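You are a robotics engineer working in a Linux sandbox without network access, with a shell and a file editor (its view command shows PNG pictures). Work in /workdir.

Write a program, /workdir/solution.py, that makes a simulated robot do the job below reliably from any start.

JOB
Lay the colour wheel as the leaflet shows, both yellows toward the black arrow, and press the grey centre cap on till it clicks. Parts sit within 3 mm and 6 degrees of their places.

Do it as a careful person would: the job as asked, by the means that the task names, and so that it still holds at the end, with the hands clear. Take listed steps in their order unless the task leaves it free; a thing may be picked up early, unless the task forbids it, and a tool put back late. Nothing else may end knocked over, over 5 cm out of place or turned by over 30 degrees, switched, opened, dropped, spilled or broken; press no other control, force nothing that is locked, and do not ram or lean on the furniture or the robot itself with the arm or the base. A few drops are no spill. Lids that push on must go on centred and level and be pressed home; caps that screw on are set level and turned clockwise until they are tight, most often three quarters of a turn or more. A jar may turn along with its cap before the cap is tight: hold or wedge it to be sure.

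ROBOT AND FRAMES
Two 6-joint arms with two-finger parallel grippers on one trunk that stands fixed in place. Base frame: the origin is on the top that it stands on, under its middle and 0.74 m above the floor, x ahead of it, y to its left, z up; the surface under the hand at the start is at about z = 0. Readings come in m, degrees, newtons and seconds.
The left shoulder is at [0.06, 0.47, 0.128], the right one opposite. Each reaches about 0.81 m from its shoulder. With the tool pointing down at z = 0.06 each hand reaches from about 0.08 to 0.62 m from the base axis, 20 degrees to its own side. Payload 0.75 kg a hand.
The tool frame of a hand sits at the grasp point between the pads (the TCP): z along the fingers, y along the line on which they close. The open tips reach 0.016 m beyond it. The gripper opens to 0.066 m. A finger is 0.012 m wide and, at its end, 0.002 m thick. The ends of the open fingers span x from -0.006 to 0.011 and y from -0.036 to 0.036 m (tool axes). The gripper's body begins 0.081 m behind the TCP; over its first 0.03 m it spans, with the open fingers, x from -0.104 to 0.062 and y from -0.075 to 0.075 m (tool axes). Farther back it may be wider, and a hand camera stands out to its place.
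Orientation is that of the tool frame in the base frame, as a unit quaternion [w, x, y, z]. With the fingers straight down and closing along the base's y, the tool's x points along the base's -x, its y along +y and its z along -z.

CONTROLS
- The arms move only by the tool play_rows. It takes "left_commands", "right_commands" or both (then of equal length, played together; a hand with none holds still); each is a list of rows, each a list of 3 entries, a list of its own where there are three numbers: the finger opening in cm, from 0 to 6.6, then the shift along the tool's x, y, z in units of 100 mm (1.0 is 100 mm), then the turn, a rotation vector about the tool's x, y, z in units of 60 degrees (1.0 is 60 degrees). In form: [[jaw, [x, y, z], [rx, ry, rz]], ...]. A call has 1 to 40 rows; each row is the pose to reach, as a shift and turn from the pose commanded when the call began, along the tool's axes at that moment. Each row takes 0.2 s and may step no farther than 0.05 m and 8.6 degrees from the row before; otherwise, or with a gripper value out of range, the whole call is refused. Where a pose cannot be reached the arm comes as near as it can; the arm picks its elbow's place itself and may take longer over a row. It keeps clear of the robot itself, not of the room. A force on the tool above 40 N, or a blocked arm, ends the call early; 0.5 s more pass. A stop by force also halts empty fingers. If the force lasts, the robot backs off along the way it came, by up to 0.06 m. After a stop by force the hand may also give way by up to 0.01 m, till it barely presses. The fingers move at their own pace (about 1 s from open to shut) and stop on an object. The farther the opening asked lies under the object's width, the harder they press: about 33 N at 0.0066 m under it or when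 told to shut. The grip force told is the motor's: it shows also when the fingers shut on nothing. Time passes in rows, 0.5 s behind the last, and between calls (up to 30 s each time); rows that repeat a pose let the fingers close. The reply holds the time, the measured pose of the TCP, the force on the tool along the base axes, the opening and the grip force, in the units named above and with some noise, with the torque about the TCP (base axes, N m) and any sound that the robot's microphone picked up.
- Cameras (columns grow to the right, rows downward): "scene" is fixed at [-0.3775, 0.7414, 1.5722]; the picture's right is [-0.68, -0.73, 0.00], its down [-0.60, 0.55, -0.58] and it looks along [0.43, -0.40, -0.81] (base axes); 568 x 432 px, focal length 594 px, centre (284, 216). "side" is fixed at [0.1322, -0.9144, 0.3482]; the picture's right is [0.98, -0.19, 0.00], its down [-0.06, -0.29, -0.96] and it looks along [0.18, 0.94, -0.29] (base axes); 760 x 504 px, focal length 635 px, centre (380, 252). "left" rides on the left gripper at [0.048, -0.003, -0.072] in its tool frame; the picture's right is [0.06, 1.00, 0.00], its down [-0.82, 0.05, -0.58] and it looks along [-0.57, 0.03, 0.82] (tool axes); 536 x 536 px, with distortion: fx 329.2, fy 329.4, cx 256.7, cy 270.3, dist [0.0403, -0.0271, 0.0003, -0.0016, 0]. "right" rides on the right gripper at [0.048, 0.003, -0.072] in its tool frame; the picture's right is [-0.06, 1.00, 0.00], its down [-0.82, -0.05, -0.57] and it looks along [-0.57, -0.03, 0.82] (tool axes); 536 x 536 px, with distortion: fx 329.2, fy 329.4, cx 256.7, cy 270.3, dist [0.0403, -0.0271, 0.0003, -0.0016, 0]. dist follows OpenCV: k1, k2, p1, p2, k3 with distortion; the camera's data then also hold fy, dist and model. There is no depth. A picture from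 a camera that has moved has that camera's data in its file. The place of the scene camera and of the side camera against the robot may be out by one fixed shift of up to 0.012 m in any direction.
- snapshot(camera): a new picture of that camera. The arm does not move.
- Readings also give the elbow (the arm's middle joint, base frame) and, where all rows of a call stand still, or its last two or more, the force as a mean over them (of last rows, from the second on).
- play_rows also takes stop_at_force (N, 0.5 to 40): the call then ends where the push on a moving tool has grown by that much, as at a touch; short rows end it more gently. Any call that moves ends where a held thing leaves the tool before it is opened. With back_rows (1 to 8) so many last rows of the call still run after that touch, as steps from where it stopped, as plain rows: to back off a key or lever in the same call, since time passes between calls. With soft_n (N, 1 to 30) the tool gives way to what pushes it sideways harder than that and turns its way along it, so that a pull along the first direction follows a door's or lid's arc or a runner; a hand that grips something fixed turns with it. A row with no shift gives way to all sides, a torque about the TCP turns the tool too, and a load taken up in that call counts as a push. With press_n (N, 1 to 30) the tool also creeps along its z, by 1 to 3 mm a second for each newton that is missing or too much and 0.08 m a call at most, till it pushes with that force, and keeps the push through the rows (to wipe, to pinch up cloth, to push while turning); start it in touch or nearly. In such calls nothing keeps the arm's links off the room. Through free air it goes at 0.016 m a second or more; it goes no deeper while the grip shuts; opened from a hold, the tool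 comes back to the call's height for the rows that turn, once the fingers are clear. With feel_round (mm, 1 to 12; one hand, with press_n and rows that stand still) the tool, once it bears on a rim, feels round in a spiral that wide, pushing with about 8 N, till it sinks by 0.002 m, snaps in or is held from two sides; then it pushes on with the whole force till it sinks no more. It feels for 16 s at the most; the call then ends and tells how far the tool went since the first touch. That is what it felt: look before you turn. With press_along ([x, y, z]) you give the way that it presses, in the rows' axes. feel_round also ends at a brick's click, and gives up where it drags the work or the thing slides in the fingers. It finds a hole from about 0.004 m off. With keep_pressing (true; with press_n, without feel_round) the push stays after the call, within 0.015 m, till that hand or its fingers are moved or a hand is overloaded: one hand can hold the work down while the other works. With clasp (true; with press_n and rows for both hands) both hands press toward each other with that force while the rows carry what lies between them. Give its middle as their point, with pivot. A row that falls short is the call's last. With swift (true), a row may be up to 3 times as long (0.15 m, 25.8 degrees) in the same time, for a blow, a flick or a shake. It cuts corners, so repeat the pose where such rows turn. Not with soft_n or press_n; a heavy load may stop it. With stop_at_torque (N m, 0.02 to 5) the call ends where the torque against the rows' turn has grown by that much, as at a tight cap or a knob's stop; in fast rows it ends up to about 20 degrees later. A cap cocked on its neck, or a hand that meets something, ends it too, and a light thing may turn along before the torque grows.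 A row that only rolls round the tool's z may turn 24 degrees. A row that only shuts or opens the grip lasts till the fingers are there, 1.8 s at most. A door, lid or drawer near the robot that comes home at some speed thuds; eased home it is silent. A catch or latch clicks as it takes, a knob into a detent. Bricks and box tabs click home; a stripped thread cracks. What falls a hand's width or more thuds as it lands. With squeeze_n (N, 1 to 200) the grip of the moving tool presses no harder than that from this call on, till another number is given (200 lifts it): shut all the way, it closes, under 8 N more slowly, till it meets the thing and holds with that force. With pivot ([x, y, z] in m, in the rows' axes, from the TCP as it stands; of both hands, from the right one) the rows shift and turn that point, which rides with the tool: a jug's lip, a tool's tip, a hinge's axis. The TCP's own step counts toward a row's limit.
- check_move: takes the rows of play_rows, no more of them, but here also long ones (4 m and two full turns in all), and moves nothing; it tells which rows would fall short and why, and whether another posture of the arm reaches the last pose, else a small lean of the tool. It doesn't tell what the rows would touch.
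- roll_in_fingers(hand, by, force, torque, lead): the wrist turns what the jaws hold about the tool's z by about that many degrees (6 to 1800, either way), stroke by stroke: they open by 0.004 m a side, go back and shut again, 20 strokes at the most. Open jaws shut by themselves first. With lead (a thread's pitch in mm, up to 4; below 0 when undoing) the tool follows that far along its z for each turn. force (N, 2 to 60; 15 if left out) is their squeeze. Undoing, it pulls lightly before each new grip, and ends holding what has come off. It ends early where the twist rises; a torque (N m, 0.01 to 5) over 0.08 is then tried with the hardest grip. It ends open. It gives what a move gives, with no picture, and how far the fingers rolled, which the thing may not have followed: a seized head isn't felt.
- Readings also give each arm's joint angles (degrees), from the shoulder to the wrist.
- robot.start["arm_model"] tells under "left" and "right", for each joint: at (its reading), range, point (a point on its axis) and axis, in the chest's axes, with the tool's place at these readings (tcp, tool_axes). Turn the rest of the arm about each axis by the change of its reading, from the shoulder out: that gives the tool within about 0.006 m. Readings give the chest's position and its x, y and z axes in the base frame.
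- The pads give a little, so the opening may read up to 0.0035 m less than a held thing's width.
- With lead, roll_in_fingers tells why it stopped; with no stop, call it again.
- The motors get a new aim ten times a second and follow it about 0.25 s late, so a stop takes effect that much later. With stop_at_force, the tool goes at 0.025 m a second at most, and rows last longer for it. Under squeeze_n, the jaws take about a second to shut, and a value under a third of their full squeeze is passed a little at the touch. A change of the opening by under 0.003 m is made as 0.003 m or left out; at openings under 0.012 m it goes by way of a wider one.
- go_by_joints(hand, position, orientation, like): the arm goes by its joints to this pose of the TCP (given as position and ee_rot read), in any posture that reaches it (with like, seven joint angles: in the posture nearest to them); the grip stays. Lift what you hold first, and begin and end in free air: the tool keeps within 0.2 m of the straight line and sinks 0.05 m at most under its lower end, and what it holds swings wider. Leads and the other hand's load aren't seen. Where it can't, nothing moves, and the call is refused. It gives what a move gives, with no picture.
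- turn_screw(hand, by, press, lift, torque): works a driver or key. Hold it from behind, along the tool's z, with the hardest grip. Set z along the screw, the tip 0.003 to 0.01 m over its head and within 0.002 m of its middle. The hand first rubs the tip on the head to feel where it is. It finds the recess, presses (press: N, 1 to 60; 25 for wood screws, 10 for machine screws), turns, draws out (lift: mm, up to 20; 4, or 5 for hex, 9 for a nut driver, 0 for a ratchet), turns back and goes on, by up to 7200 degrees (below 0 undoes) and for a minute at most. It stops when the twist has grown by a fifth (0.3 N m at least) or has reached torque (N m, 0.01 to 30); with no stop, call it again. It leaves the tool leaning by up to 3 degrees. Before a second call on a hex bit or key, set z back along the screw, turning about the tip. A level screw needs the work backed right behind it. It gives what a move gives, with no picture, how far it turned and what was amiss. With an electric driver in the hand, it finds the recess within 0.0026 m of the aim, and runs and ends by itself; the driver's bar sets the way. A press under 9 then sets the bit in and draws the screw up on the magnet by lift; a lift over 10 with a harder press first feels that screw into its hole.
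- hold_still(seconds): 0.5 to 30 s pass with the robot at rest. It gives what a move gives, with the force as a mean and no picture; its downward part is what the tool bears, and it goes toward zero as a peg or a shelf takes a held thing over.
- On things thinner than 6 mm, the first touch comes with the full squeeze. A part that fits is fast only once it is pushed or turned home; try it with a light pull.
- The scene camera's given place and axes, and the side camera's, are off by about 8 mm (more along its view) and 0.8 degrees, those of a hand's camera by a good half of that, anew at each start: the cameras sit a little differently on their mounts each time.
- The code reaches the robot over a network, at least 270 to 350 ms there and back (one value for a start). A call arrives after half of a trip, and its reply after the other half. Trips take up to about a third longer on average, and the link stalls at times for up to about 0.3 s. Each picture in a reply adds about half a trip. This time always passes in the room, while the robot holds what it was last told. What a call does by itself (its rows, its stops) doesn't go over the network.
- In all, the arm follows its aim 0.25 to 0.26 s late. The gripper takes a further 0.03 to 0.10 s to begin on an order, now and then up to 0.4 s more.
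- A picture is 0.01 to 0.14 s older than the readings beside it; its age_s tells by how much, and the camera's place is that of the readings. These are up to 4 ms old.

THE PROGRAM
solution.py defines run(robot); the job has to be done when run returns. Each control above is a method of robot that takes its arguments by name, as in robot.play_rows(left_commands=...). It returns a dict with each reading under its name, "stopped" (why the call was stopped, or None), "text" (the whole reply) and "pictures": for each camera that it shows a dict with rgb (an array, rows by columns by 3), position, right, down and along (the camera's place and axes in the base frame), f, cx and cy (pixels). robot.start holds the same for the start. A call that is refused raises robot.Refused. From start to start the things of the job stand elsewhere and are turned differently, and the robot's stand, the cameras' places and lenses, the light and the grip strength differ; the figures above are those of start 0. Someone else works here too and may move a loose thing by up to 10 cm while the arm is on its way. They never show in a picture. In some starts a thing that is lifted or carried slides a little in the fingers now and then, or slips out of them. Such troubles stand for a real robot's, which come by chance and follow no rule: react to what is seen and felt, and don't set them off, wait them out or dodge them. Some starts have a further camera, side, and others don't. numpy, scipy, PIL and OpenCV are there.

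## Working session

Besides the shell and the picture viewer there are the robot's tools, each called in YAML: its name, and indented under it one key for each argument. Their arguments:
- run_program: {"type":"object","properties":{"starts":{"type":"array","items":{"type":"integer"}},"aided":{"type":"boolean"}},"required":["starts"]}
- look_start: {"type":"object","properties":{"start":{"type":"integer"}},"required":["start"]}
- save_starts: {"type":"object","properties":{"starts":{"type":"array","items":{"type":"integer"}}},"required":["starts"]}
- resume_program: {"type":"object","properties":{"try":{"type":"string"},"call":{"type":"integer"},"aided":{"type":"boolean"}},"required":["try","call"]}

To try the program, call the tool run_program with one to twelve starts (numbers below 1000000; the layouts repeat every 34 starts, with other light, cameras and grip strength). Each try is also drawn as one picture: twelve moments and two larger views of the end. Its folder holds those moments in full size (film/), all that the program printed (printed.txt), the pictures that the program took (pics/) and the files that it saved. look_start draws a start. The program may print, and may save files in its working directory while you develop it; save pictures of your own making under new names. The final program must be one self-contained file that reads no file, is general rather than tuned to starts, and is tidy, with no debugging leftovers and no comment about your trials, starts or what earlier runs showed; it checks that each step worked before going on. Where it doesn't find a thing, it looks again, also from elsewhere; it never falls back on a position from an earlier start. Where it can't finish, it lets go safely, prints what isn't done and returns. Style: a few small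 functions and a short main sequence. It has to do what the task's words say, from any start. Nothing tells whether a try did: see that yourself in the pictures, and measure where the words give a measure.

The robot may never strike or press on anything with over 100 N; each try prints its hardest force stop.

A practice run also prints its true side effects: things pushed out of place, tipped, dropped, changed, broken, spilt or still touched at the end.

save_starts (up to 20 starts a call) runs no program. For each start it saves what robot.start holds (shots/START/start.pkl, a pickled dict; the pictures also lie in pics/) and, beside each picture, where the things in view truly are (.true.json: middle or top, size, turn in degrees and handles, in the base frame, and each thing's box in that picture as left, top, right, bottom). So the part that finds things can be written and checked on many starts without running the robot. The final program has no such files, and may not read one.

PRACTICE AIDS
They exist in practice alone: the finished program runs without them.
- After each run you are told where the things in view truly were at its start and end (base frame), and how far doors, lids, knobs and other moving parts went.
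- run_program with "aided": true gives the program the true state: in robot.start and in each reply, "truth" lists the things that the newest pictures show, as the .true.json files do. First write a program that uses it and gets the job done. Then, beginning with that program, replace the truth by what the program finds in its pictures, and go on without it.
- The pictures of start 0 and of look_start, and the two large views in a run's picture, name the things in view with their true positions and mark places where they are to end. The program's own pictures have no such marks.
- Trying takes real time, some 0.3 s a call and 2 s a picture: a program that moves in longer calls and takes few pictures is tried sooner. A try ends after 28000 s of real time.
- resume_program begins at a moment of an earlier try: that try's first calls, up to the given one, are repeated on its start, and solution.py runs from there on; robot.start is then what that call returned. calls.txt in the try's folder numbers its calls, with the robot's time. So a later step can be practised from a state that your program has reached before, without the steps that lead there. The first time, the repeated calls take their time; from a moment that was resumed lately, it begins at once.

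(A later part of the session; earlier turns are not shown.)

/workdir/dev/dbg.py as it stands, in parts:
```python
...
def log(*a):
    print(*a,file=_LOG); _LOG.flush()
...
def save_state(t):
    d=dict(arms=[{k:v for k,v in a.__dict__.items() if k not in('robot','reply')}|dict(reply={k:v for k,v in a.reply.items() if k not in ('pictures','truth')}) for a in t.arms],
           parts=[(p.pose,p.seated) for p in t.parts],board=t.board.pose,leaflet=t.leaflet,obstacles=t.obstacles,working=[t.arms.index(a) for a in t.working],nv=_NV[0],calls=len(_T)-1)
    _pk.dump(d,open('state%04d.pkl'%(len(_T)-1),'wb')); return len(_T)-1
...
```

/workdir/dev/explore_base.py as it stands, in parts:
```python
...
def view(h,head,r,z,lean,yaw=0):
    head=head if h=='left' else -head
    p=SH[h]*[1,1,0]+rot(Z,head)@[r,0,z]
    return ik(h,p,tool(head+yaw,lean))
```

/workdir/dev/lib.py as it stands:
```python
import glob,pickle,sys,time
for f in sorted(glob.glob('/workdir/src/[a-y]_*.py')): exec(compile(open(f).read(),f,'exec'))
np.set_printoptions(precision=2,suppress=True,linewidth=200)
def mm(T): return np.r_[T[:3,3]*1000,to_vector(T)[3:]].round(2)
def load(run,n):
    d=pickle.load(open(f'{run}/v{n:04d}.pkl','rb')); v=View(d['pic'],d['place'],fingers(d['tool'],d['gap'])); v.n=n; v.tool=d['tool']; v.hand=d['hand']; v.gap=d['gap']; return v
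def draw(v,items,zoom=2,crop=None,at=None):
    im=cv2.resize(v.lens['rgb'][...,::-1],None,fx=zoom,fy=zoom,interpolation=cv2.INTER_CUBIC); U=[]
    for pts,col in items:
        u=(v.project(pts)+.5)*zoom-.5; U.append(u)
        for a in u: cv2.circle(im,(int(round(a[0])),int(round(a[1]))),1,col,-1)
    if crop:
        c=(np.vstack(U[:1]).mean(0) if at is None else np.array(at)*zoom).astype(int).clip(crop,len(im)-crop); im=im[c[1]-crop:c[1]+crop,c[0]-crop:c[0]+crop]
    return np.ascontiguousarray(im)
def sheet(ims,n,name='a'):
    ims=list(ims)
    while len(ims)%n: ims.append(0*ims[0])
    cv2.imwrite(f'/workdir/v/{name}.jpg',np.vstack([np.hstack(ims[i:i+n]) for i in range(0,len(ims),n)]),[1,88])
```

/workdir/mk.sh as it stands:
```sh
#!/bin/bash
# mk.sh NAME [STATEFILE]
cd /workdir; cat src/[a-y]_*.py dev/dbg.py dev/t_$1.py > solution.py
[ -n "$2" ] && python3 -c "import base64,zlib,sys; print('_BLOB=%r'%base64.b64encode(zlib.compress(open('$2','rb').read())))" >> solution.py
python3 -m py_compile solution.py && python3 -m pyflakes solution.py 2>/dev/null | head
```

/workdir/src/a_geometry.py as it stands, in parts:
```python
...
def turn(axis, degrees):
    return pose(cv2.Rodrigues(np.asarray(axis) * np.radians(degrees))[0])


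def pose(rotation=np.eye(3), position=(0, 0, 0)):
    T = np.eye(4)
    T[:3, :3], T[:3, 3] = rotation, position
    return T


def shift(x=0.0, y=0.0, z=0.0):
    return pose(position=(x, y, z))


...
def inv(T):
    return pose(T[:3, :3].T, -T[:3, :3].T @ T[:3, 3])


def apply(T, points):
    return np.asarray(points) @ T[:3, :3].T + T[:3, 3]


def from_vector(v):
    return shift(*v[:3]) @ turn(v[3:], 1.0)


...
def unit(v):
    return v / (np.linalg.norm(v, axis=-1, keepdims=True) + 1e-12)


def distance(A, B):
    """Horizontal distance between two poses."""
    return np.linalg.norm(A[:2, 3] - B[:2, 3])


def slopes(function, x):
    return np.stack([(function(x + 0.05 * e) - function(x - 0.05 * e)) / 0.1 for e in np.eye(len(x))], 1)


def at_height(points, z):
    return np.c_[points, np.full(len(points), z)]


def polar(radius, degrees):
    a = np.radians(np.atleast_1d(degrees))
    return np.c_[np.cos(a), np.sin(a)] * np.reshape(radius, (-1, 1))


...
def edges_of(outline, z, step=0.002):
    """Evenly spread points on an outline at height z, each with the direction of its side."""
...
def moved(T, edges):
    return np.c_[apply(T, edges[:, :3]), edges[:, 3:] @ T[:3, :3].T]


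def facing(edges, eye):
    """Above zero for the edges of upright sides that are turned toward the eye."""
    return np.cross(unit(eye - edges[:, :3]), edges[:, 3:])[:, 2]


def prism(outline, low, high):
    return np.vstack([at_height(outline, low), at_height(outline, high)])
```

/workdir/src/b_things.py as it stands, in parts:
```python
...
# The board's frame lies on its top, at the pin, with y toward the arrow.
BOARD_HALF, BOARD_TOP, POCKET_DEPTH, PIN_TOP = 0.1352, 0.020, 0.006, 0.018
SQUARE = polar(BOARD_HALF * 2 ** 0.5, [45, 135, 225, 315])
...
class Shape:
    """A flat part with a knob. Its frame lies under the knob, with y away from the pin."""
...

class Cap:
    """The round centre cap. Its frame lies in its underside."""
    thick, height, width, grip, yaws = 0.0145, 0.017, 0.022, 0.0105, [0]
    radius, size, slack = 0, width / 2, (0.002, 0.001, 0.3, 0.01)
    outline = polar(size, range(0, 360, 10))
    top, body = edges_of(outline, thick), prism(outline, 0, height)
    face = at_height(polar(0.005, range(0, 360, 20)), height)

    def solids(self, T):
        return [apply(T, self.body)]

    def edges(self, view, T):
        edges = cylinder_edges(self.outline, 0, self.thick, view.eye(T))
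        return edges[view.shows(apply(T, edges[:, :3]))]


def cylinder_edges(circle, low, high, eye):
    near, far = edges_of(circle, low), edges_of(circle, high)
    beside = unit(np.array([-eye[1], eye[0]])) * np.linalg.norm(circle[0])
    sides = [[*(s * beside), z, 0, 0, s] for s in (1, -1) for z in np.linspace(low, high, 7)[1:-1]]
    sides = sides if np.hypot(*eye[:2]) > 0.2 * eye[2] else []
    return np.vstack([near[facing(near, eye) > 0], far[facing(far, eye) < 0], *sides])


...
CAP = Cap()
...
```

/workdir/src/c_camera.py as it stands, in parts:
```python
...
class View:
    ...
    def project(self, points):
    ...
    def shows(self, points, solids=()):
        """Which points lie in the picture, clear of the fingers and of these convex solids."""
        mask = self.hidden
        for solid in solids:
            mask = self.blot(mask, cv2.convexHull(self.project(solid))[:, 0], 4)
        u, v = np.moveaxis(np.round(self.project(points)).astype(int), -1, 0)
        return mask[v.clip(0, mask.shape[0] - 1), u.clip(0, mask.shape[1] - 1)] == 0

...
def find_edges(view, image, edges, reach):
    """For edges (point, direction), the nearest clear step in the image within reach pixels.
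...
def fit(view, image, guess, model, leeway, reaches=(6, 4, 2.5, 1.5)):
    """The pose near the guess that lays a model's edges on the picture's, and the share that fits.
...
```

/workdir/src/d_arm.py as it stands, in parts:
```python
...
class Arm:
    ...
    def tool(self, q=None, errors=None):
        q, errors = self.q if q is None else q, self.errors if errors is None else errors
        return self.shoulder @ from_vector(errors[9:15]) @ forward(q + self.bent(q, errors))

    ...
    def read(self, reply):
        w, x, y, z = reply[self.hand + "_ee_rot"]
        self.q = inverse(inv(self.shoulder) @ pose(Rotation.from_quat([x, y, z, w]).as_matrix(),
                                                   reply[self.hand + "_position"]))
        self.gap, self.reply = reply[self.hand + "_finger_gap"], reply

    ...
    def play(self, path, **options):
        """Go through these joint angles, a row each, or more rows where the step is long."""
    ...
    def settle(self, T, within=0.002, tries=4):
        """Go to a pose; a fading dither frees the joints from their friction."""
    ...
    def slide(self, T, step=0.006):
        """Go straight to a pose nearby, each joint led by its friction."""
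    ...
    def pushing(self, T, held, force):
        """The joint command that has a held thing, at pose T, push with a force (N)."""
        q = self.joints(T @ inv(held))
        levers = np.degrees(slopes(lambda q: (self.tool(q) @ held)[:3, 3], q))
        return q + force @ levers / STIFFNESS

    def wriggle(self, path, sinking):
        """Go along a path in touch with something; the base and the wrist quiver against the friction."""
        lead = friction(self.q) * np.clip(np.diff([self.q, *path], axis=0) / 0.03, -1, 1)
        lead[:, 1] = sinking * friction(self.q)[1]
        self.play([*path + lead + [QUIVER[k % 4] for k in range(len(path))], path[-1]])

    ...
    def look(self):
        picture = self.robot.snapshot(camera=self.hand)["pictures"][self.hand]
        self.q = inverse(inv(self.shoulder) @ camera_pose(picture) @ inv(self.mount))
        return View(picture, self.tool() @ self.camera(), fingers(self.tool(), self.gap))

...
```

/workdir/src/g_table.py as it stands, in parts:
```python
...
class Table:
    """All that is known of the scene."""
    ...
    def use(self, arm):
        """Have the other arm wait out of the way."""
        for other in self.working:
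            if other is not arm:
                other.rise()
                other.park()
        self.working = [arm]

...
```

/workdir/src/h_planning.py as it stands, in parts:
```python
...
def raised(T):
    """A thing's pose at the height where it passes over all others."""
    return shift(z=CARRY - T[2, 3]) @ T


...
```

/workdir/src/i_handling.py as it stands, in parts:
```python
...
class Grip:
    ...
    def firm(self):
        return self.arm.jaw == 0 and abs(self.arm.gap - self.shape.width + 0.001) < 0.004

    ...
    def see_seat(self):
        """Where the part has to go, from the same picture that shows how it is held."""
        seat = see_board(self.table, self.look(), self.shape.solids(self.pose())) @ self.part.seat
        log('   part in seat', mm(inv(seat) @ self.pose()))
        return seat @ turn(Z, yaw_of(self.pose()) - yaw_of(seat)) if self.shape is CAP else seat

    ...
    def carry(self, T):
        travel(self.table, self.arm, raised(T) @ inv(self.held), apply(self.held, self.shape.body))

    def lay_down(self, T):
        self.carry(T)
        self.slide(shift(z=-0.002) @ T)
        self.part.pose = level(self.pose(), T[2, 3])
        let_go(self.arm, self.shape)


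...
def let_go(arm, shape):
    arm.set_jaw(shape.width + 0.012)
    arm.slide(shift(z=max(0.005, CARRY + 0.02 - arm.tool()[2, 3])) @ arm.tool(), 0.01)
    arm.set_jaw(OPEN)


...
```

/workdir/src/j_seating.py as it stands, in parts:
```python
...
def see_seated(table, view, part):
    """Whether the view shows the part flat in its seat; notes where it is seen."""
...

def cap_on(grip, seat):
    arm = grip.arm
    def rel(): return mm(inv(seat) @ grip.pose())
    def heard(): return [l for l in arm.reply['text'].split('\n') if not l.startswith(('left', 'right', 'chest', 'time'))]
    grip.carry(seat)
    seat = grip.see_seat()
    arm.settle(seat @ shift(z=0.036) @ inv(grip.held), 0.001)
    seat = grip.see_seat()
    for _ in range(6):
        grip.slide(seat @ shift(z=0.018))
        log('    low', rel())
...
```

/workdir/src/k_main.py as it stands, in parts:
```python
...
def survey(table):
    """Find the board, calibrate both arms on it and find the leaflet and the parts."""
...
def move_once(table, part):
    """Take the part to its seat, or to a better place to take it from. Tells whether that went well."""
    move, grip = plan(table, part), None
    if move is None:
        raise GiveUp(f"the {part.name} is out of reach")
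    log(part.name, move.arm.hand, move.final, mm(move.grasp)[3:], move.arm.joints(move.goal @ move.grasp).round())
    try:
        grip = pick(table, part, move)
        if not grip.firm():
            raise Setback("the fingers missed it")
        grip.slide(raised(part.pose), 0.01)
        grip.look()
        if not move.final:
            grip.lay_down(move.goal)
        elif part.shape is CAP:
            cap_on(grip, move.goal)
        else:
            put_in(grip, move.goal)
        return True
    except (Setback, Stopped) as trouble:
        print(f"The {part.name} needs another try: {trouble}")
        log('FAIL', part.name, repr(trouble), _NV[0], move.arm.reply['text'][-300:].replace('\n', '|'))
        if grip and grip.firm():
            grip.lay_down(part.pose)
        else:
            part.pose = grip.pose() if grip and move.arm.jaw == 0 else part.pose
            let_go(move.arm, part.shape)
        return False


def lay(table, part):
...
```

View /workdir/v/a.jpg

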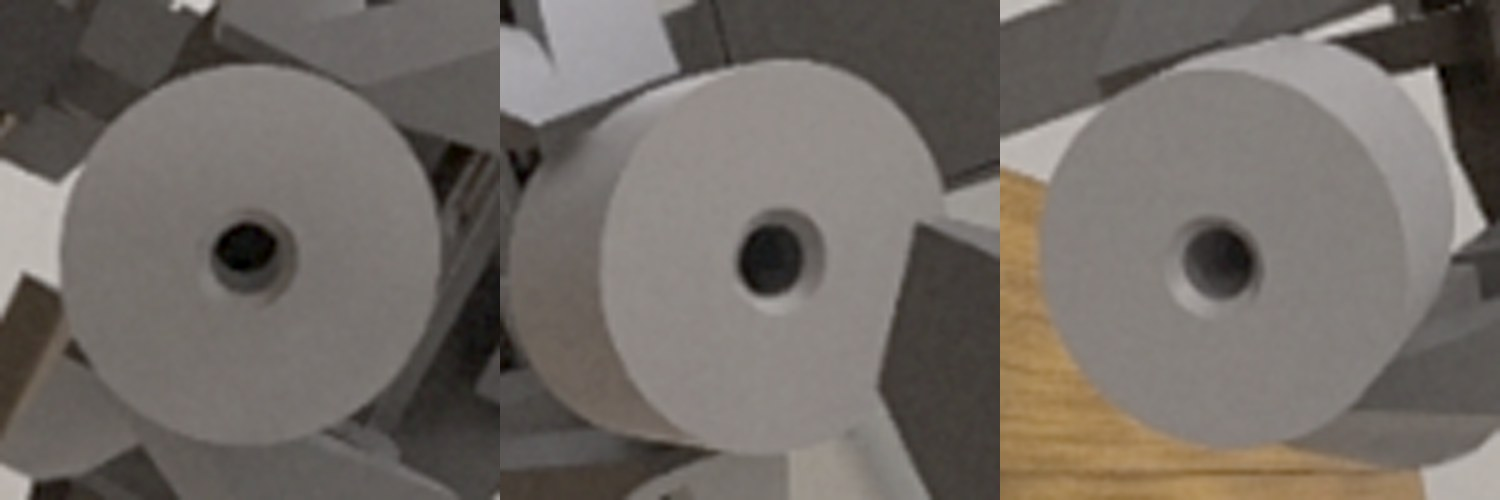

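```bash
cd /workdir && cat > dev/an22.py <<'E'
exec(open('/workdir/dev/lib.py').read())
from scipy.optimize import least_squares
def circ(r,z,n=48):
    a=np.arange(n)*2*np.pi/n; return np.c_[r*np.cos(a),r*np.sin(a),np.full(n,z),-np.sin(a),np.cos(a),0*a]
def model(d,eye):
    r,hs,rt,h=d
    foot,sh,top=circ(r,0),circ(r,hs),circ(rt,h)
    f=facing(foot,eye)
    # chamfer normal visibility
    nrm=unit(np.c_[sh[:,:2]/r*(h-hs),np.full(len(sh),r-rt)]); vis=(nrm*unit(eye-sh[:,:3])).sum(1)
    sides=[[*(s*unit(np.array([-eye[1],eye[0]]))*r),z,0,0,s] for s in (1,-1) for z in np.linspace(0,hs,7)[1:-1]] if np.hypot(*eye[:2])>.25*eye[2] else np.zeros((0,6))
    return [foot,sh,top,np.array(sides)],[f>0.08,(vis>0.05)&((f>.08)|(f<-.02)),np.ones(len(top),bool),np.ones(len(sides),bool)]
R='/workdir/runs/'
items=[]
for run,ns,xy in (('021_start35',[71],(609,308)),('021_start35',[82,88,94,100],(610,303)),('021_start41',[77,83,89,95],(534,181)),('021_start41',[97,103,109],(160.3,-6.7))):
    for n in ns: items.append([load(R+run,n),shift(xy[0]/1e3,xy[1]/1e3,-.002),1])
for run,n,tilt in (('021_start35',73,0),('021_start35',75,0),('021_start35',76,1)):
    v=load(R+run,n); T=pose(np.eye(3),apply(v.tool,[0.002,0,0.0205]))
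    if tilt: T=T@shift(z=.0105)@turn(v.tool[:3,1],25)@shift(z=-.0105)
    items.append([v,T,0])
d=np.array([.012,.014,.009,.017])
for it,reach in enumerate((8,6,4,3,2,2,1.5)):
    obs=[]
    for k,(v,T,tab) in enumerate(items):
        def mod(T):
            e,m=model(d,v.eye(T)); e=np.vstack([a[b] for a,b in zip(e,m) if len(a)]); return e[v.shows(apply(T,e[:,:3]))]
        T2,sh=fit(v,v.contrast,T,mod,(.004,.0001 if tab else .003,.01 if tab else 8,.01),(reach*1.5,reach)); items[k][1]=T=T2
        e,m=model(d,v.eye(T)); eye=v.eye(T); mask=np.concatenate(m); e=np.vstack([a for a in e if len(a)]); mask&=v.shows(apply(T,e[:,:3]))
        st,nr,fo=find_edges(v,v.contrast,moved(T,e),reach); obs.append((eye,mask&fo,st,nr,sh))
    def res(x):
        out=[]
        for k,((v,T,tab),(eye,m,st,nr,_)) in enumerate(zip(items,obs)):
            p=x[4+5*k:9+5*k]; e=np.vstack([a for a in model(x[:4]/1e3,eye)[0] if len(a)])
            TT=T@from_vector(np.r_[p[:3]/1e3,p[3:],0])
            out+= [((v.project(apply(TT,e[:,:3])).astype(float)-st)*nr).sum(1)[m], p[2:]*(100 if tab else .05)]
        return np.concatenate(out)
    x0=np.r_[d*1e3,np.zeros(5*len(items))]
    s=least_squares(res,x0,jac=lambda x:slopes(res,x),loss='cauchy',f_scale=.4,max_nfev=8); d=s.x[:4]/1e3
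    for k in range(len(items)): p=s.x[4+5*k:9+5*k]; items[k][1]=items[k][1]@from_vector(np.r_[p[:3]/1e3,p[3:],0])
    print(d*1e3,[round(o[4],2) for o in obs])
for v,T,tab in items: print(v.n,mm(T) if tab else mm(inv(v.tool)@T))
ims=[]
for v,T,tab in items:
    e,m=model(d,v.eye(T)); ims.append(draw(v,[(apply(T,a[b][:,:3]),(0,0,255)) for a,b in zip(e,m) if b.any()],3,160))
sheet(ims,5)
E
python3 dev/an22.py
```

```text
[12.16 11.97  9.79 18.06] [np.float64(0.6), np.float64(0.21), np.float64(0.19), np.float64(0.2), np.float64(0.19), np.float64(0.16), np.float64(0.12), np.float64(0.11), np.float64(0.13), np.float64(0.17), np.float64(0.51), np.float64(0.55), np.float64(0.64), np.float64(0.7), np.float64(0.81)]
[12.12 12.3   9.95 20.35] [np.float64(0.36), np.float64(0.39), np.float64(0.3), np.float64(0.37), np.float64(0.31), np.float64(0.64), np.float64(0.62), np.float64(0.71), np.float64(0.68), np.float64(0.63), np.float64(0.62), np.float64(0.65), np.float64(0.65), np.float64(0.68), np.float64(0.68)]
[12.12 12.22  9.92 20.06] [np.float64(0.55), np.float64(0.44), np.float64(0.42), np.float64(0.41), np.float64(0.42), np.float64(0.67), np.float64(0.69), np.float64(0.64), np.float64(0.68), np.float64(0.55), np.float64(0.55), np.float64(0.55), np.float64(0.72), np.float64(0.71), np.float64(0.61)]
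[12.13 12.19  9.89 19.93] [np.float64(0.55), np.float64(0.45), np.float64(0.38), np.float64(0.4), np.float64(0.46), np.float64(0.69), np.float64(0.68), np.float64(0.69), np.float64(0.71), np.float64(0.58), np.float64(0.57), np.float64(0.57), np.float64(0.74), np.float64(0.73), np.float64(0.65)]
[12.13 12.2   9.87 19.88] [np.float64(0.54), np.float64(0.41), np.float64(0.42), np.float64(0.38), np.float64(0.43), np.float64(0.7), np.float64(0.69), np.float64(0.69), np.float64(0.74), np.float64(0.61), np.float64(0.59), np.float64(0.57), np.float64(0.72), np.float64(0.7), np.float64(0.64)]
[12.13 12.23  9.87 19.89] [np.float64(0.54), np.float64(0.41), np.float64(0.41), np.float64(0.38), np.float64(0.43), np.float64(0.7), np.float64(0.7), np.float64(0.7), np.float64(0.75), np.float64(0.62), np.float64(0.58), np.float64(0.59), np.float64(0.71), np.float64(0.72), np.float64(0.64)]
[12.14 12.25  9.87 19.78] [np.float64(0.53), np.float64(0.4), np.float64(0.4), np.float64(0.37), np.float64(0.4), np.float64(0.68), np.float64(0.7), np.float64(0.71), np.float64(0.75), np.float64(0.6), np.float64(0.57), np.float64(0.56), np.float64(0.71), np.float64(0.7), np.float64(0.62)]
71 [608.68 309.25  -2.01  -0.    -0.    -0.  ]
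82 [613.36 302.78  -2.    -0.    -0.    -0.  ]
88 [613.45 302.66  -2.    -0.    -0.    -0.  ]
94 [613.08 302.49  -2.    -0.    -0.     0.  ]
100 [613.37 302.44  -2.    -0.    -0.    -0.  ]
77 [536.83 179.67  -2.01  -0.    -0.    -0.  ]
83 [536.88 179.8   -2.    -0.    -0.    -0.  ]
89 [536.7  179.92  -2.    -0.    -0.    -0.  ]
95 [536.7  179.73  -2.01  -0.    -0.     0.  ]
97 [160.5   -4.53  -1.99   0.    -0.    -0.  ]
103 [160.44  -4.54  -1.98  -0.    -0.     0.  ]
109 [160.4   -4.57  -1.98  -0.     0.    -0.  ]
73 [ -1.91  -0.45  27.99 -66.42 160.76  -4.98]
75 [ -1.89  -0.41  27.88 -66.35 160.79  -5.3 ]
76 [   0.27   -0.17   31.33   64.52 -154.02   -6.17]
```

View /workdir/v/a.jpg

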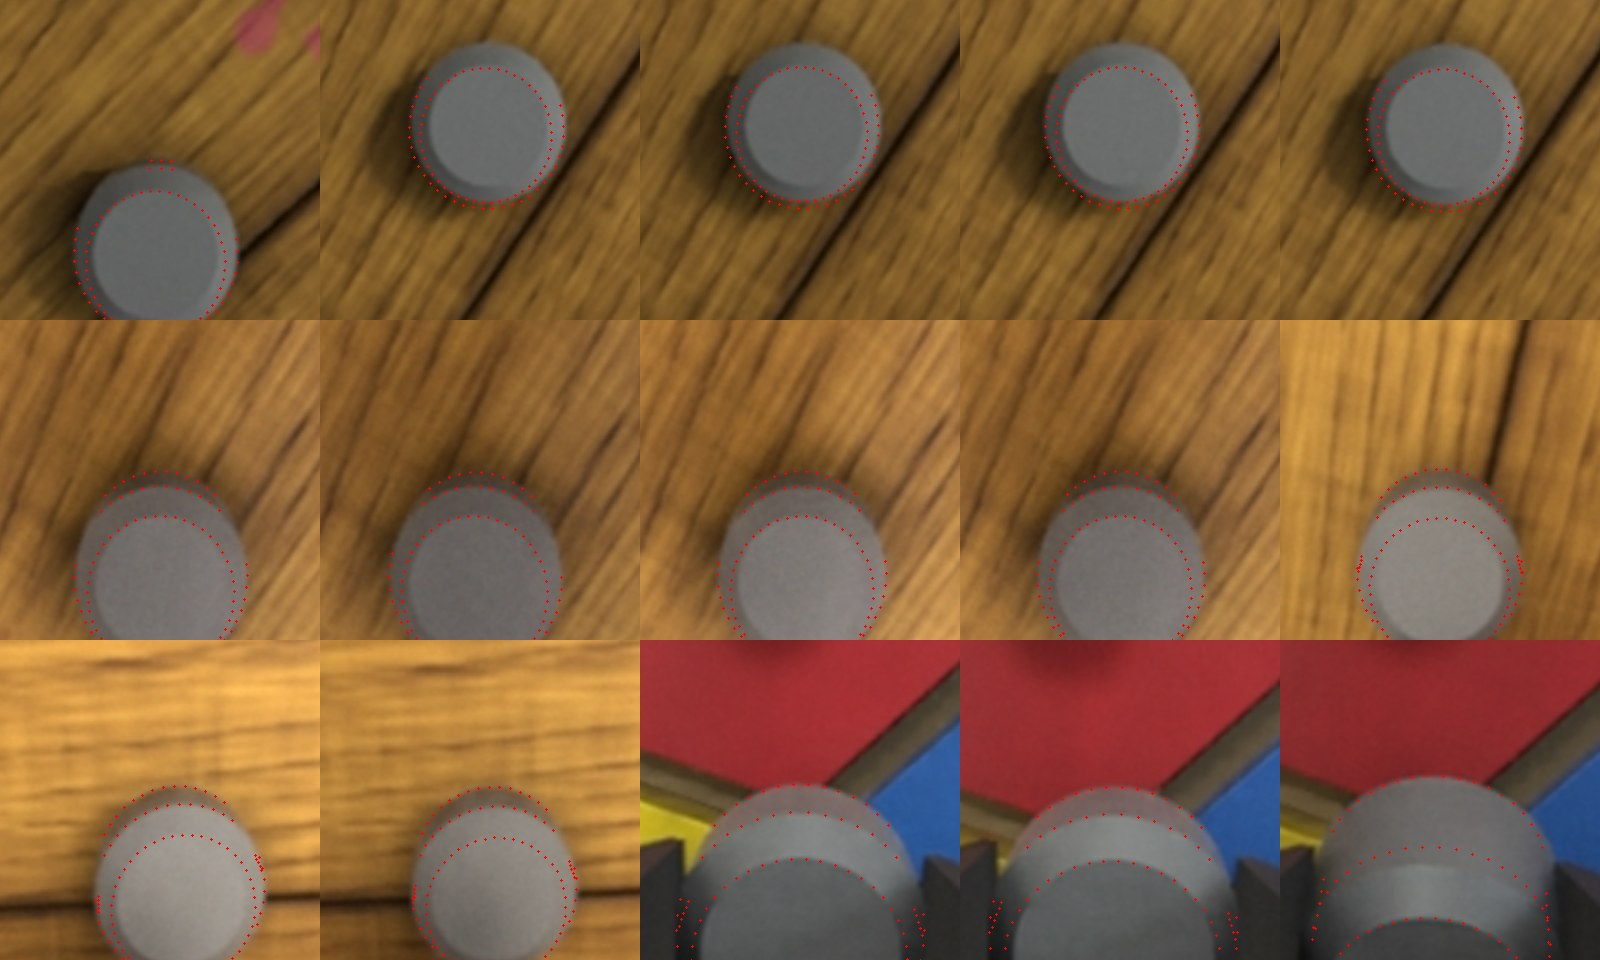

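```bash
cd /workdir && python3 - <<'E'
s=open('dev/an22.py').read()
s=s.replace("d=np.array([.012,.014,.009,.017])\nfor it,reach in enumerate((8,6,4,3,2,2,1.5)):","""d=np.array([.012,.015,.009,.018])
def score(v,T):
    e,m=model(d,v.eye(T)); e=np.vstack([a[b] for a,b in zip(e,m) if len(a)]); e=e[v.shows(apply(T,e[:,:3]))]
    st,nr,fo=find_edges(v,v.contrast,moved(T,e),2); return (fo*np.exp(-np.linalg.norm(st-v.project(apply(T,e[:,:3])),axis=1)**2/1.5)).mean()
for it in items:
    v,T,tab=it
    it[1]=max((T@shift(x/1e3,y/1e3,z/1e3) for x in np.arange(-5,5.1,.5) for y in np.arange(-5,5.1,.5) for z in ([0] if tab else [-2,0,2])),key=lambda T:score(v,T)); print(round(score(v,it[1]),2),end=' ')
for it,reach in enumerate((3,3,2,2,1.5,1.5)):""")
s=s.replace("[round(o[4],2) for o in obs]","np.array([o[4] for o in obs])").replace("3,160))","3,160,v.project(apply(T,[0,0,.012]))))")
open('dev/an22.py','w').write(s)
E
python3 dev/an22.py
```

```text
0.79 0.83 0.83 0.82 0.8 0.7 0.64 0.72 0.67 0.73 0.75 0.66 0.46 0.45 0.49 [12.13 12.45  9.04 15.76] [0.87 0.9  0.9  0.89 0.9  0.75 0.7  0.72 0.7  0.73 0.71 0.66 0.44 0.44 0.57]
[12.11 12.58  9.03 15.83] [0.87 0.9  0.9  0.89 0.9  0.82 0.81 0.82 0.82 0.86 0.81 0.75 0.45 0.49 0.79]
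[12.12 12.56  9.03 15.82] [0.87 0.9  0.9  0.89 0.9  0.81 0.8  0.82 0.8  0.85 0.81 0.77 0.41 0.45 0.83]
[12.11 12.57  9.03 15.83] [0.87 0.9  0.9  0.89 0.9  0.81 0.81 0.84 0.81 0.85 0.81 0.77 0.43 0.44 0.81]
[12.12 12.57  9.03 15.82] [0.86 0.9  0.9  0.89 0.89 0.82 0.8  0.83 0.82 0.85 0.82 0.75 0.47 0.42 0.81]
[12.11 12.63  9.03 15.85] [0.87 0.9  0.9  0.89 0.9  0.82 0.8  0.83 0.82 0.86 0.82 0.75 0.43 0.44 0.81]
71 [609.09 308.94  -2.02  -0.     0.    -0.  ]
82 [613.7  301.73  -2.01   0.     0.    -0.  ]
88 [613.76 301.6   -2.03  -0.    -0.     0.  ]
94 [613.75 301.63  -2.     0.     0.    -0.  ]
100 [613.78 301.42  -2.02  -0.     0.    -0.  ]
77 [536.87 179.57  -2.04   0.     0.     0.  ]
83 [536.94 179.69  -2.01   0.     0.    -0.  ]
89 [536.76 179.84  -2.03   0.     0.    -0.  ]
95 [536.76 179.63  -2.04   0.     0.     0.  ]
97 [160.53  -4.5   -1.97   0.    -0.     0.  ]
103 [160.41  -4.57  -1.97  -0.    -0.     0.  ]
109 [160.37  -4.64  -1.97   0.    -0.    -0.  ]
73 [  3.96  -0.94  17.03 -66.   159.27  -3.6 ]
75 [  4.52  -0.98  16.36 -66.28 159.83  -1.8 ]
76 [   3.75   -0.37   20.     64.41 -153.38   -6.14]
```

View /workdir/v/a.jpg

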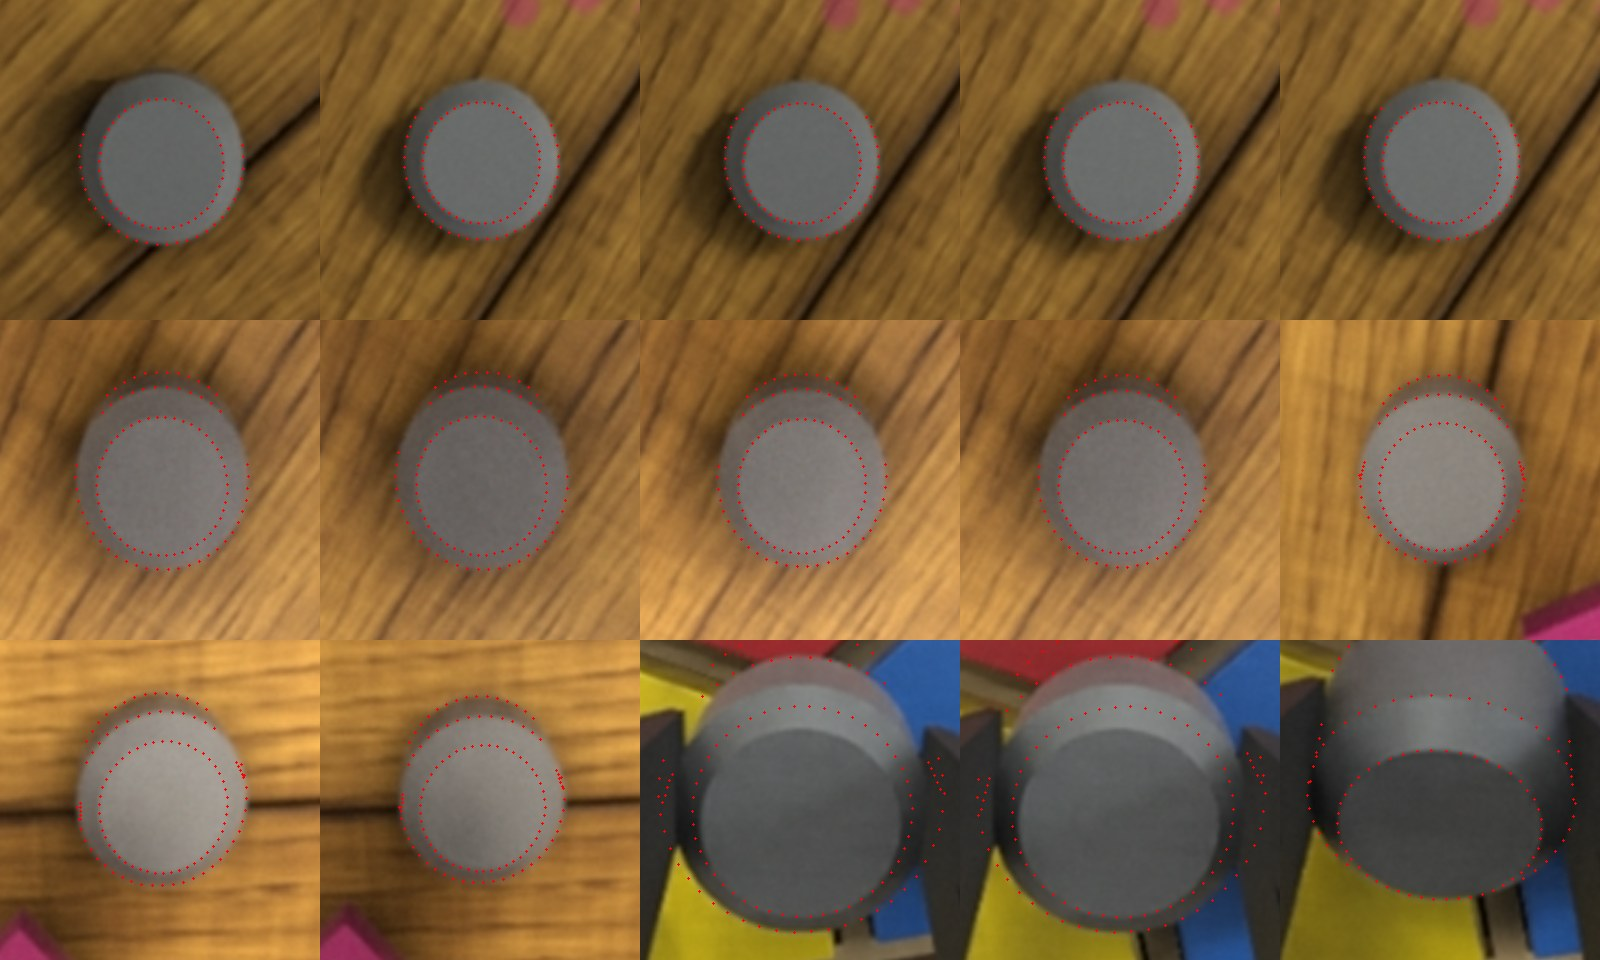

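```bash
cd /workdir && python3 - <<'E'
import re
s=open('src/b_things.py').read()
s=s.replace("0.1352, 0.020, 0.006, 0.018","0.1352, 0.022, 0.006, 0.016")
a=s.index('class Cap:'); b=s.index('def cylinder_edges')
s=s[:a]+'''class Cap:
    """The round centre cap with its bevelled top. Its frame lies in its underside."""
    thick, height, width, grip, yaws = 0.013, 0.016, 0.024, 0.009, [0]
    radius, size, slack = 0, width / 2, (0.002, 0.002, 2, 0.01)
    outline = polar(size, range(0, 360, 10))
    top, body = edges_of(outline, thick), prism(outline, 0, height)
    crown = edges_of(polar(0.009, range(0, 360, 10)), height)
    face = at_height(polar(0.005, range(0, 360, 20)), height)

    def solids(self, T):
        return [apply(T, self.body)]

    def edges(self, view, T):
        eye = view.eye(T)
        edges = cylinder_edges(self.outline, 0, self.thick, eye)
        edges = np.vstack([edges, self.crown]) if np.linalg.norm(eye) < 0.2 else edges
        return edges[view.shows(apply(T, edges[:, :3]))]


'''+s[b:]
open('src/b_things.py','w').write(s)
s=open('src/j_seating.py').read()
a=s.index('def cap_on')
s=s[:a]+'''def cap_on(grip, seat):
    pass
'''
open('src/j_seating.py','w').write(s)
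E
cat > dev/t_cap.py <<'E'
PIN_OUT = PIN_TOP + POCKET_DEPTH - Shape.thick
def cap_on(grip, seat):
    arm = grip.arm
    def rel():
        v=mm(inv(seat) @ grip.pose()); w=turn(Z,-arm.q[0])[:3,:3]@(grip.pose()[:3,3]-seat[:3,3])*1000
        return np.r_[w,v[3:5]].round(1)
    def heard(): return [l[:150] for l in arm.reply['text'].split('\n') if not l.startswith(('left', 'right', 'chest', 'time'))]
    grip.carry(seat)
    seat = grip.see_seat()
    for k in range(8):
        arm.settle(seat @ shift(z=PIN_OUT+0.015) @ inv(grip.held), 0.001)
        seat = grip.see_seat()
        for n in range(6):
            grip.slide(seat @ shift(z=PIN_OUT+0.004))
            if distance(grip.pose(), seat) < 0.0007:
                break
        log('C low', k, n, rel())
        for force in (0,1,2,3):
            z0=grip.pose()[2,3]-seat[2,3]
            arm.wriggle([arm.pushing(seat @ shift(z=z), grip.held, -force * Z) for z in np.linspace(z0,max(0,min(z0,PIN_OUT)-.003),8)], 0.6)
            log('C   sunk',force, rel(), heard())
            if grip.pose()[2,3]-seat[2,3]<PIN_OUT-.004: break
        seat = grip.see_seat()
        log('C   seen', rel())
        inside=grip.pose()[2,3]-seat[2,3]<PIN_OUT-.003
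        if k>=5 and inside: break
        arm.wriggle([arm.pushing(seat @ shift(z=z), grip.held, 0 * Z) for z in np.linspace(grip.pose()[2,3]-seat[2,3],PIN_OUT+.006,8)], -1)
        log('C   up', rel())
    for force in (2, 3, 4, 5, 6):
        z0=grip.pose()[2,3]-seat[2,3]
        arm.wriggle([arm.pushing(seat @ shift(z=z), grip.held, -force * Z) for z in np.linspace(z0,max(0,z0-.003),8)], 0.6)
        log('C press', force, rel(), arm.reply[arm.hand + '_ft_force'], heard())
    seat = grip.see_seat()
    log('C   seen', rel())
    arm.play([arm.q] * 2)
    grip.part.pose = grip.pose()
    let_go(arm, CAP)
    see_seated(grip.table, arm.look(), grip.part)
    grip.part.seated = True
    log('== state',save_state(grip.table),'after cap')
def run(robot):
    table = Table(robot)
    survey(table)
    for part in table.parts[:3]+table.parts[-1:]:
        lay(table, part)
    table.use(None)
E
python3 - <<'E'
s=open('/workdir/src/k_main.py').read()
s=s.replace("        if grip and grip.firm():\n            grip.lay_down(part.pose)","        if grip and grip.firm():\n            grip.slide(raised(grip.pose()))\n            grip.lay_down(part.pose)")
open('/workdir/src/k_main.py','w').write(s)
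E
./mk.sh cap
```

```text
(no output)
```

run_program:
  starts: [35,41,44]
  aided: true

```text
start 35: the program ran to its end; ended at 594 s after 287 calls; force stops 0; side effects: none; picture: runs/026_start35/film.png
truly, at the start (base frame, m): colour wheel board middle [0.385, 0.12, 0.019], turned -90.0 degrees; yellow kite middle [0.383, 0.32, 0.014], turned -93.0 degrees; red kite middle [0.447, 0.563, 0.014], turned -6.0 degrees; blue kite middle [0.231, 0.533, 0.014], turned -21.0 degrees; orange triangle middle [0.456, -0.079, 0.014], turned -170.0 degrees; violet triangle middle [0.163, 0.062, 0.014], turned 129.0 degrees; green triangle middle [0.271, -0.14, 0.014], turned 69.0 degrees; yellow segment middle [0.413, -0.246, 0.014], turned 11.0 degrees; amber segment middle [0.178, 0.208, 0.014], turned 127.0 degrees; orange segment middle [0.627, -0.235, 0.014], turned 175.0 degrees; scarlet segment middle [0.438, 0.459, 0.014], turned -5.0 degrees; red segment middle [0.216, 0.433, 0.014], turned 151.0 degrees; magenta segment middle [0.281, -0.268, 0.014], turned 37.0 degrees; violet segment middle [0.235, 0.315, 0.014], turned 78.0 degrees; indigo segment middle [0.518, -0.188, 0.014], turned 73.0 degrees; blue segment middle [0.581, 0.419, 0.014], turned -44.0 degrees
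truly, at the end (base frame, m): colour wheel board middle [0.385, 0.12, 0.019], turned -90.0 degrees; yellow kite middle [0.424, 0.12, 0.03], turned -90.0 degrees; red kite middle [0.367, 0.088, 0.03], turned 150.0 degrees; blue kite middle [0.366, 0.152, 0.03], turned 29.0 degrees; orange triangle middle [0.456, -0.079, 0.014], turned -170.0 degrees; violet triangle middle [0.163, 0.062, 0.014], turned 129.0 degrees; green triangle middle [0.271, -0.14, 0.014], turned 69.0 degrees; yellow segment middle [0.413, -0.246, 0.014], turned 11.0 degrees; amber segment middle [0.178, 0.208, 0.014], turned 127.0 degrees; orange segment middle [0.627, -0.235, 0.014], turned 175.0 degrees; scarlet segment middle [0.438, 0.459, 0.014], turned -5.0 degrees; red segment middle [0.216, 0.433, 0.014], turned 151.0 degrees; magenta segment middle [0.281, -0.268, 0.014], turned 37.0 degrees; violet segment middle [0.235, 0.315, 0.014], turned 78.0 degrees; indigo segment middle [0.518, -0.188, 0.014], turned 73.0 degrees; blue segment middle [0.581, 0.419, 0.014], turned -44.0 degrees

start 41: the program ran to its end; ended at 833 s after 376 calls; force stops 0; side effects: none; picture: runs/026_start41/film.png
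truly, at the start (base frame, m): colour wheel board middle [0.43, -0.077, 0.019], turned -90.0 degrees; yellow kite middle [0.431, 0.419, 0.014], turned 114.0 degrees; red kite middle [0.496, 0.281, 0.014], turned 30.0 degrees; blue kite middle [0.445, 0.143, 0.014], turned -150.0 degrees; orange triangle middle [0.531, -0.327, 0.014], turned -113.0 degrees; violet triangle middle [0.14, -0.144, 0.014], turned -167.0 degrees; green triangle middle [0.367, -0.381, 0.014], turned 21.0 degrees; yellow segment middle [0.186, -0.222, 0.014], turned -136.0 degrees; amber segment middle [0.251, 0.353, 0.014], turned 5.0 degrees; orange segment middle [0.215, -0.426, 0.014], turned -81.0 degrees; scarlet segment middle [0.284, 0.167, 0.014], turned -10.0 degrees; red segment middle [0.195, 0.102, 0.014], turned 15.0 degrees; magenta segment middle [0.2, -0.025, 0.014], turned 143.0 degrees; violet segment middle [0.08, 0.101, 0.014], turned -92.0 degrees; indigo segment middle [0.442, -0.472, 0.014], turned 82.0 degrees; blue segment middle [0.35, 0.446, 0.014], turned -98.0 degrees
truly, at the end (base frame, m): colour wheel board middle [0.43, -0.077, 0.019], turned -90.0 degrees; yellow kite middle [0.469, -0.077, 0.03], turned -90.0 degrees; red kite middle [0.411, -0.109, 0.03], turned 150.0 degrees; blue kite middle [0.412, -0.045, 0.03], turned 30.0 degrees; orange triangle middle [0.531, -0.327, 0.014], turned -113.0 degrees; violet triangle middle [0.14, -0.144, 0.014], turned -167.0 degrees; green triangle middle [0.367, -0.381, 0.014], turned 21.0 degrees; yellow segment middle [0.186, -0.222, 0.014], turned -136.0 degrees; amber segment middle [0.251, 0.353, 0.014], turned 5.0 degrees; orange segment middle [0.215, -0.426, 0.014], turned -81.0 degrees; scarlet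 segment middle [0.284, 0.167, 0.014], turned -10.0 degrees; red segment middle [0.195, 0.102, 0.014], turned 15.0 degrees; magenta segment middle [0.2, -0.025, 0.014], turned 143.0 degrees; violet segment middle [0.08, 0.101, 0.014], turned -92.0 degrees; indigo segment middle [0.442, -0.472, 0.014], turned 82.0 degrees; blue segment middle [0.35, 0.446, 0.014], turned -98.0 degrees

start 44: the program ran to its end; ended at 630 s after 297 calls; force stops 0; side effects: none; picture: runs/026_start44/film.png
truly, at the start (base frame, m): colour wheel board middle [0.39, 0.0, 0.019], turned -90.0 degrees; yellow kite middle [0.419, 0.267, 0.014], turned -109.0 degrees; red kite middle [0.29, 0.317, 0.014], turned -98.0 degrees; blue kite middle [0.094, 0.305, 0.014], turned 76.0 degrees; orange triangle middle [0.387, -0.19, 0.014], turned 12.0 degrees; violet triangle middle [0.346, -0.467, 0.014], turned 1.0 degrees; green triangle middle [0.506, -0.299, 0.014], turned -67.0 degrees; yellow segment middle [0.194, -0.138, 0.014], turned 30.0 degrees; amber segment middle [0.55, 0.305, 0.014], turned -157.0 degrees; orange segment middle [0.371, -0.374, 0.014], turned 23.0 degrees; scarlet segment middle [0.15, 0.08, 0.014], turned 39.0 degrees; red segment middle [0.442, 0.389, 0.014], turned -100.0 degrees; magenta segment middle [0.281, -0.293, 0.014], turned 85.0 degrees; violet segment middle [0.182, 0.26, 0.014], turned -38.0 degrees; indigo segment middle [0.506, -0.444, 0.014], turned 106.0 degrees; blue segment middle [0.557, 0.218, 0.014], turned -98.0 degrees
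truly, at the end (base frame, m): colour wheel board middle [0.39, 0.0, 0.019], turned -90.0 degrees; yellow kite middle [0.428, 0.0, 0.03], turned -90.0 degrees; red kite middle [0.371, -0.033, 0.03], turned 150.0 degrees; blue kite middle [0.371, 0.033, 0.03], turned 30.0 degrees; orange triangle middle [0.387, -0.19, 0.014], turned 12.0 degrees; violet triangle middle [0.346, -0.467, 0.014], turned 1.0 degrees; green triangle middle [0.506, -0.299, 0.014], turned -67.0 degrees; yellow segment middle [0.194, -0.138, 0.014], turned 30.0 degrees; amber segment middle [0.55, 0.305, 0.014], turned -157.0 degrees; orange segment middle [0.371, -0.374, 0.014], turned 23.0 degrees; scarlet segment middle [0.15, 0.08, 0.014], turned 39.0 degrees; red segment middle [0.442, 0.389, 0.014], turned -100.0 degrees; magenta segment middle [0.281, -0.293, 0.014], turned 85.0 degrees; violet segment middle [0.182, 0.26, 0.014], turned -38.0 degrees; indigo segment middle [0.506, -0.444, 0.014], turned 106.0 degrees; blue segment middle [0.557, 0.218, 0.014], turned -98.0 degrees
```

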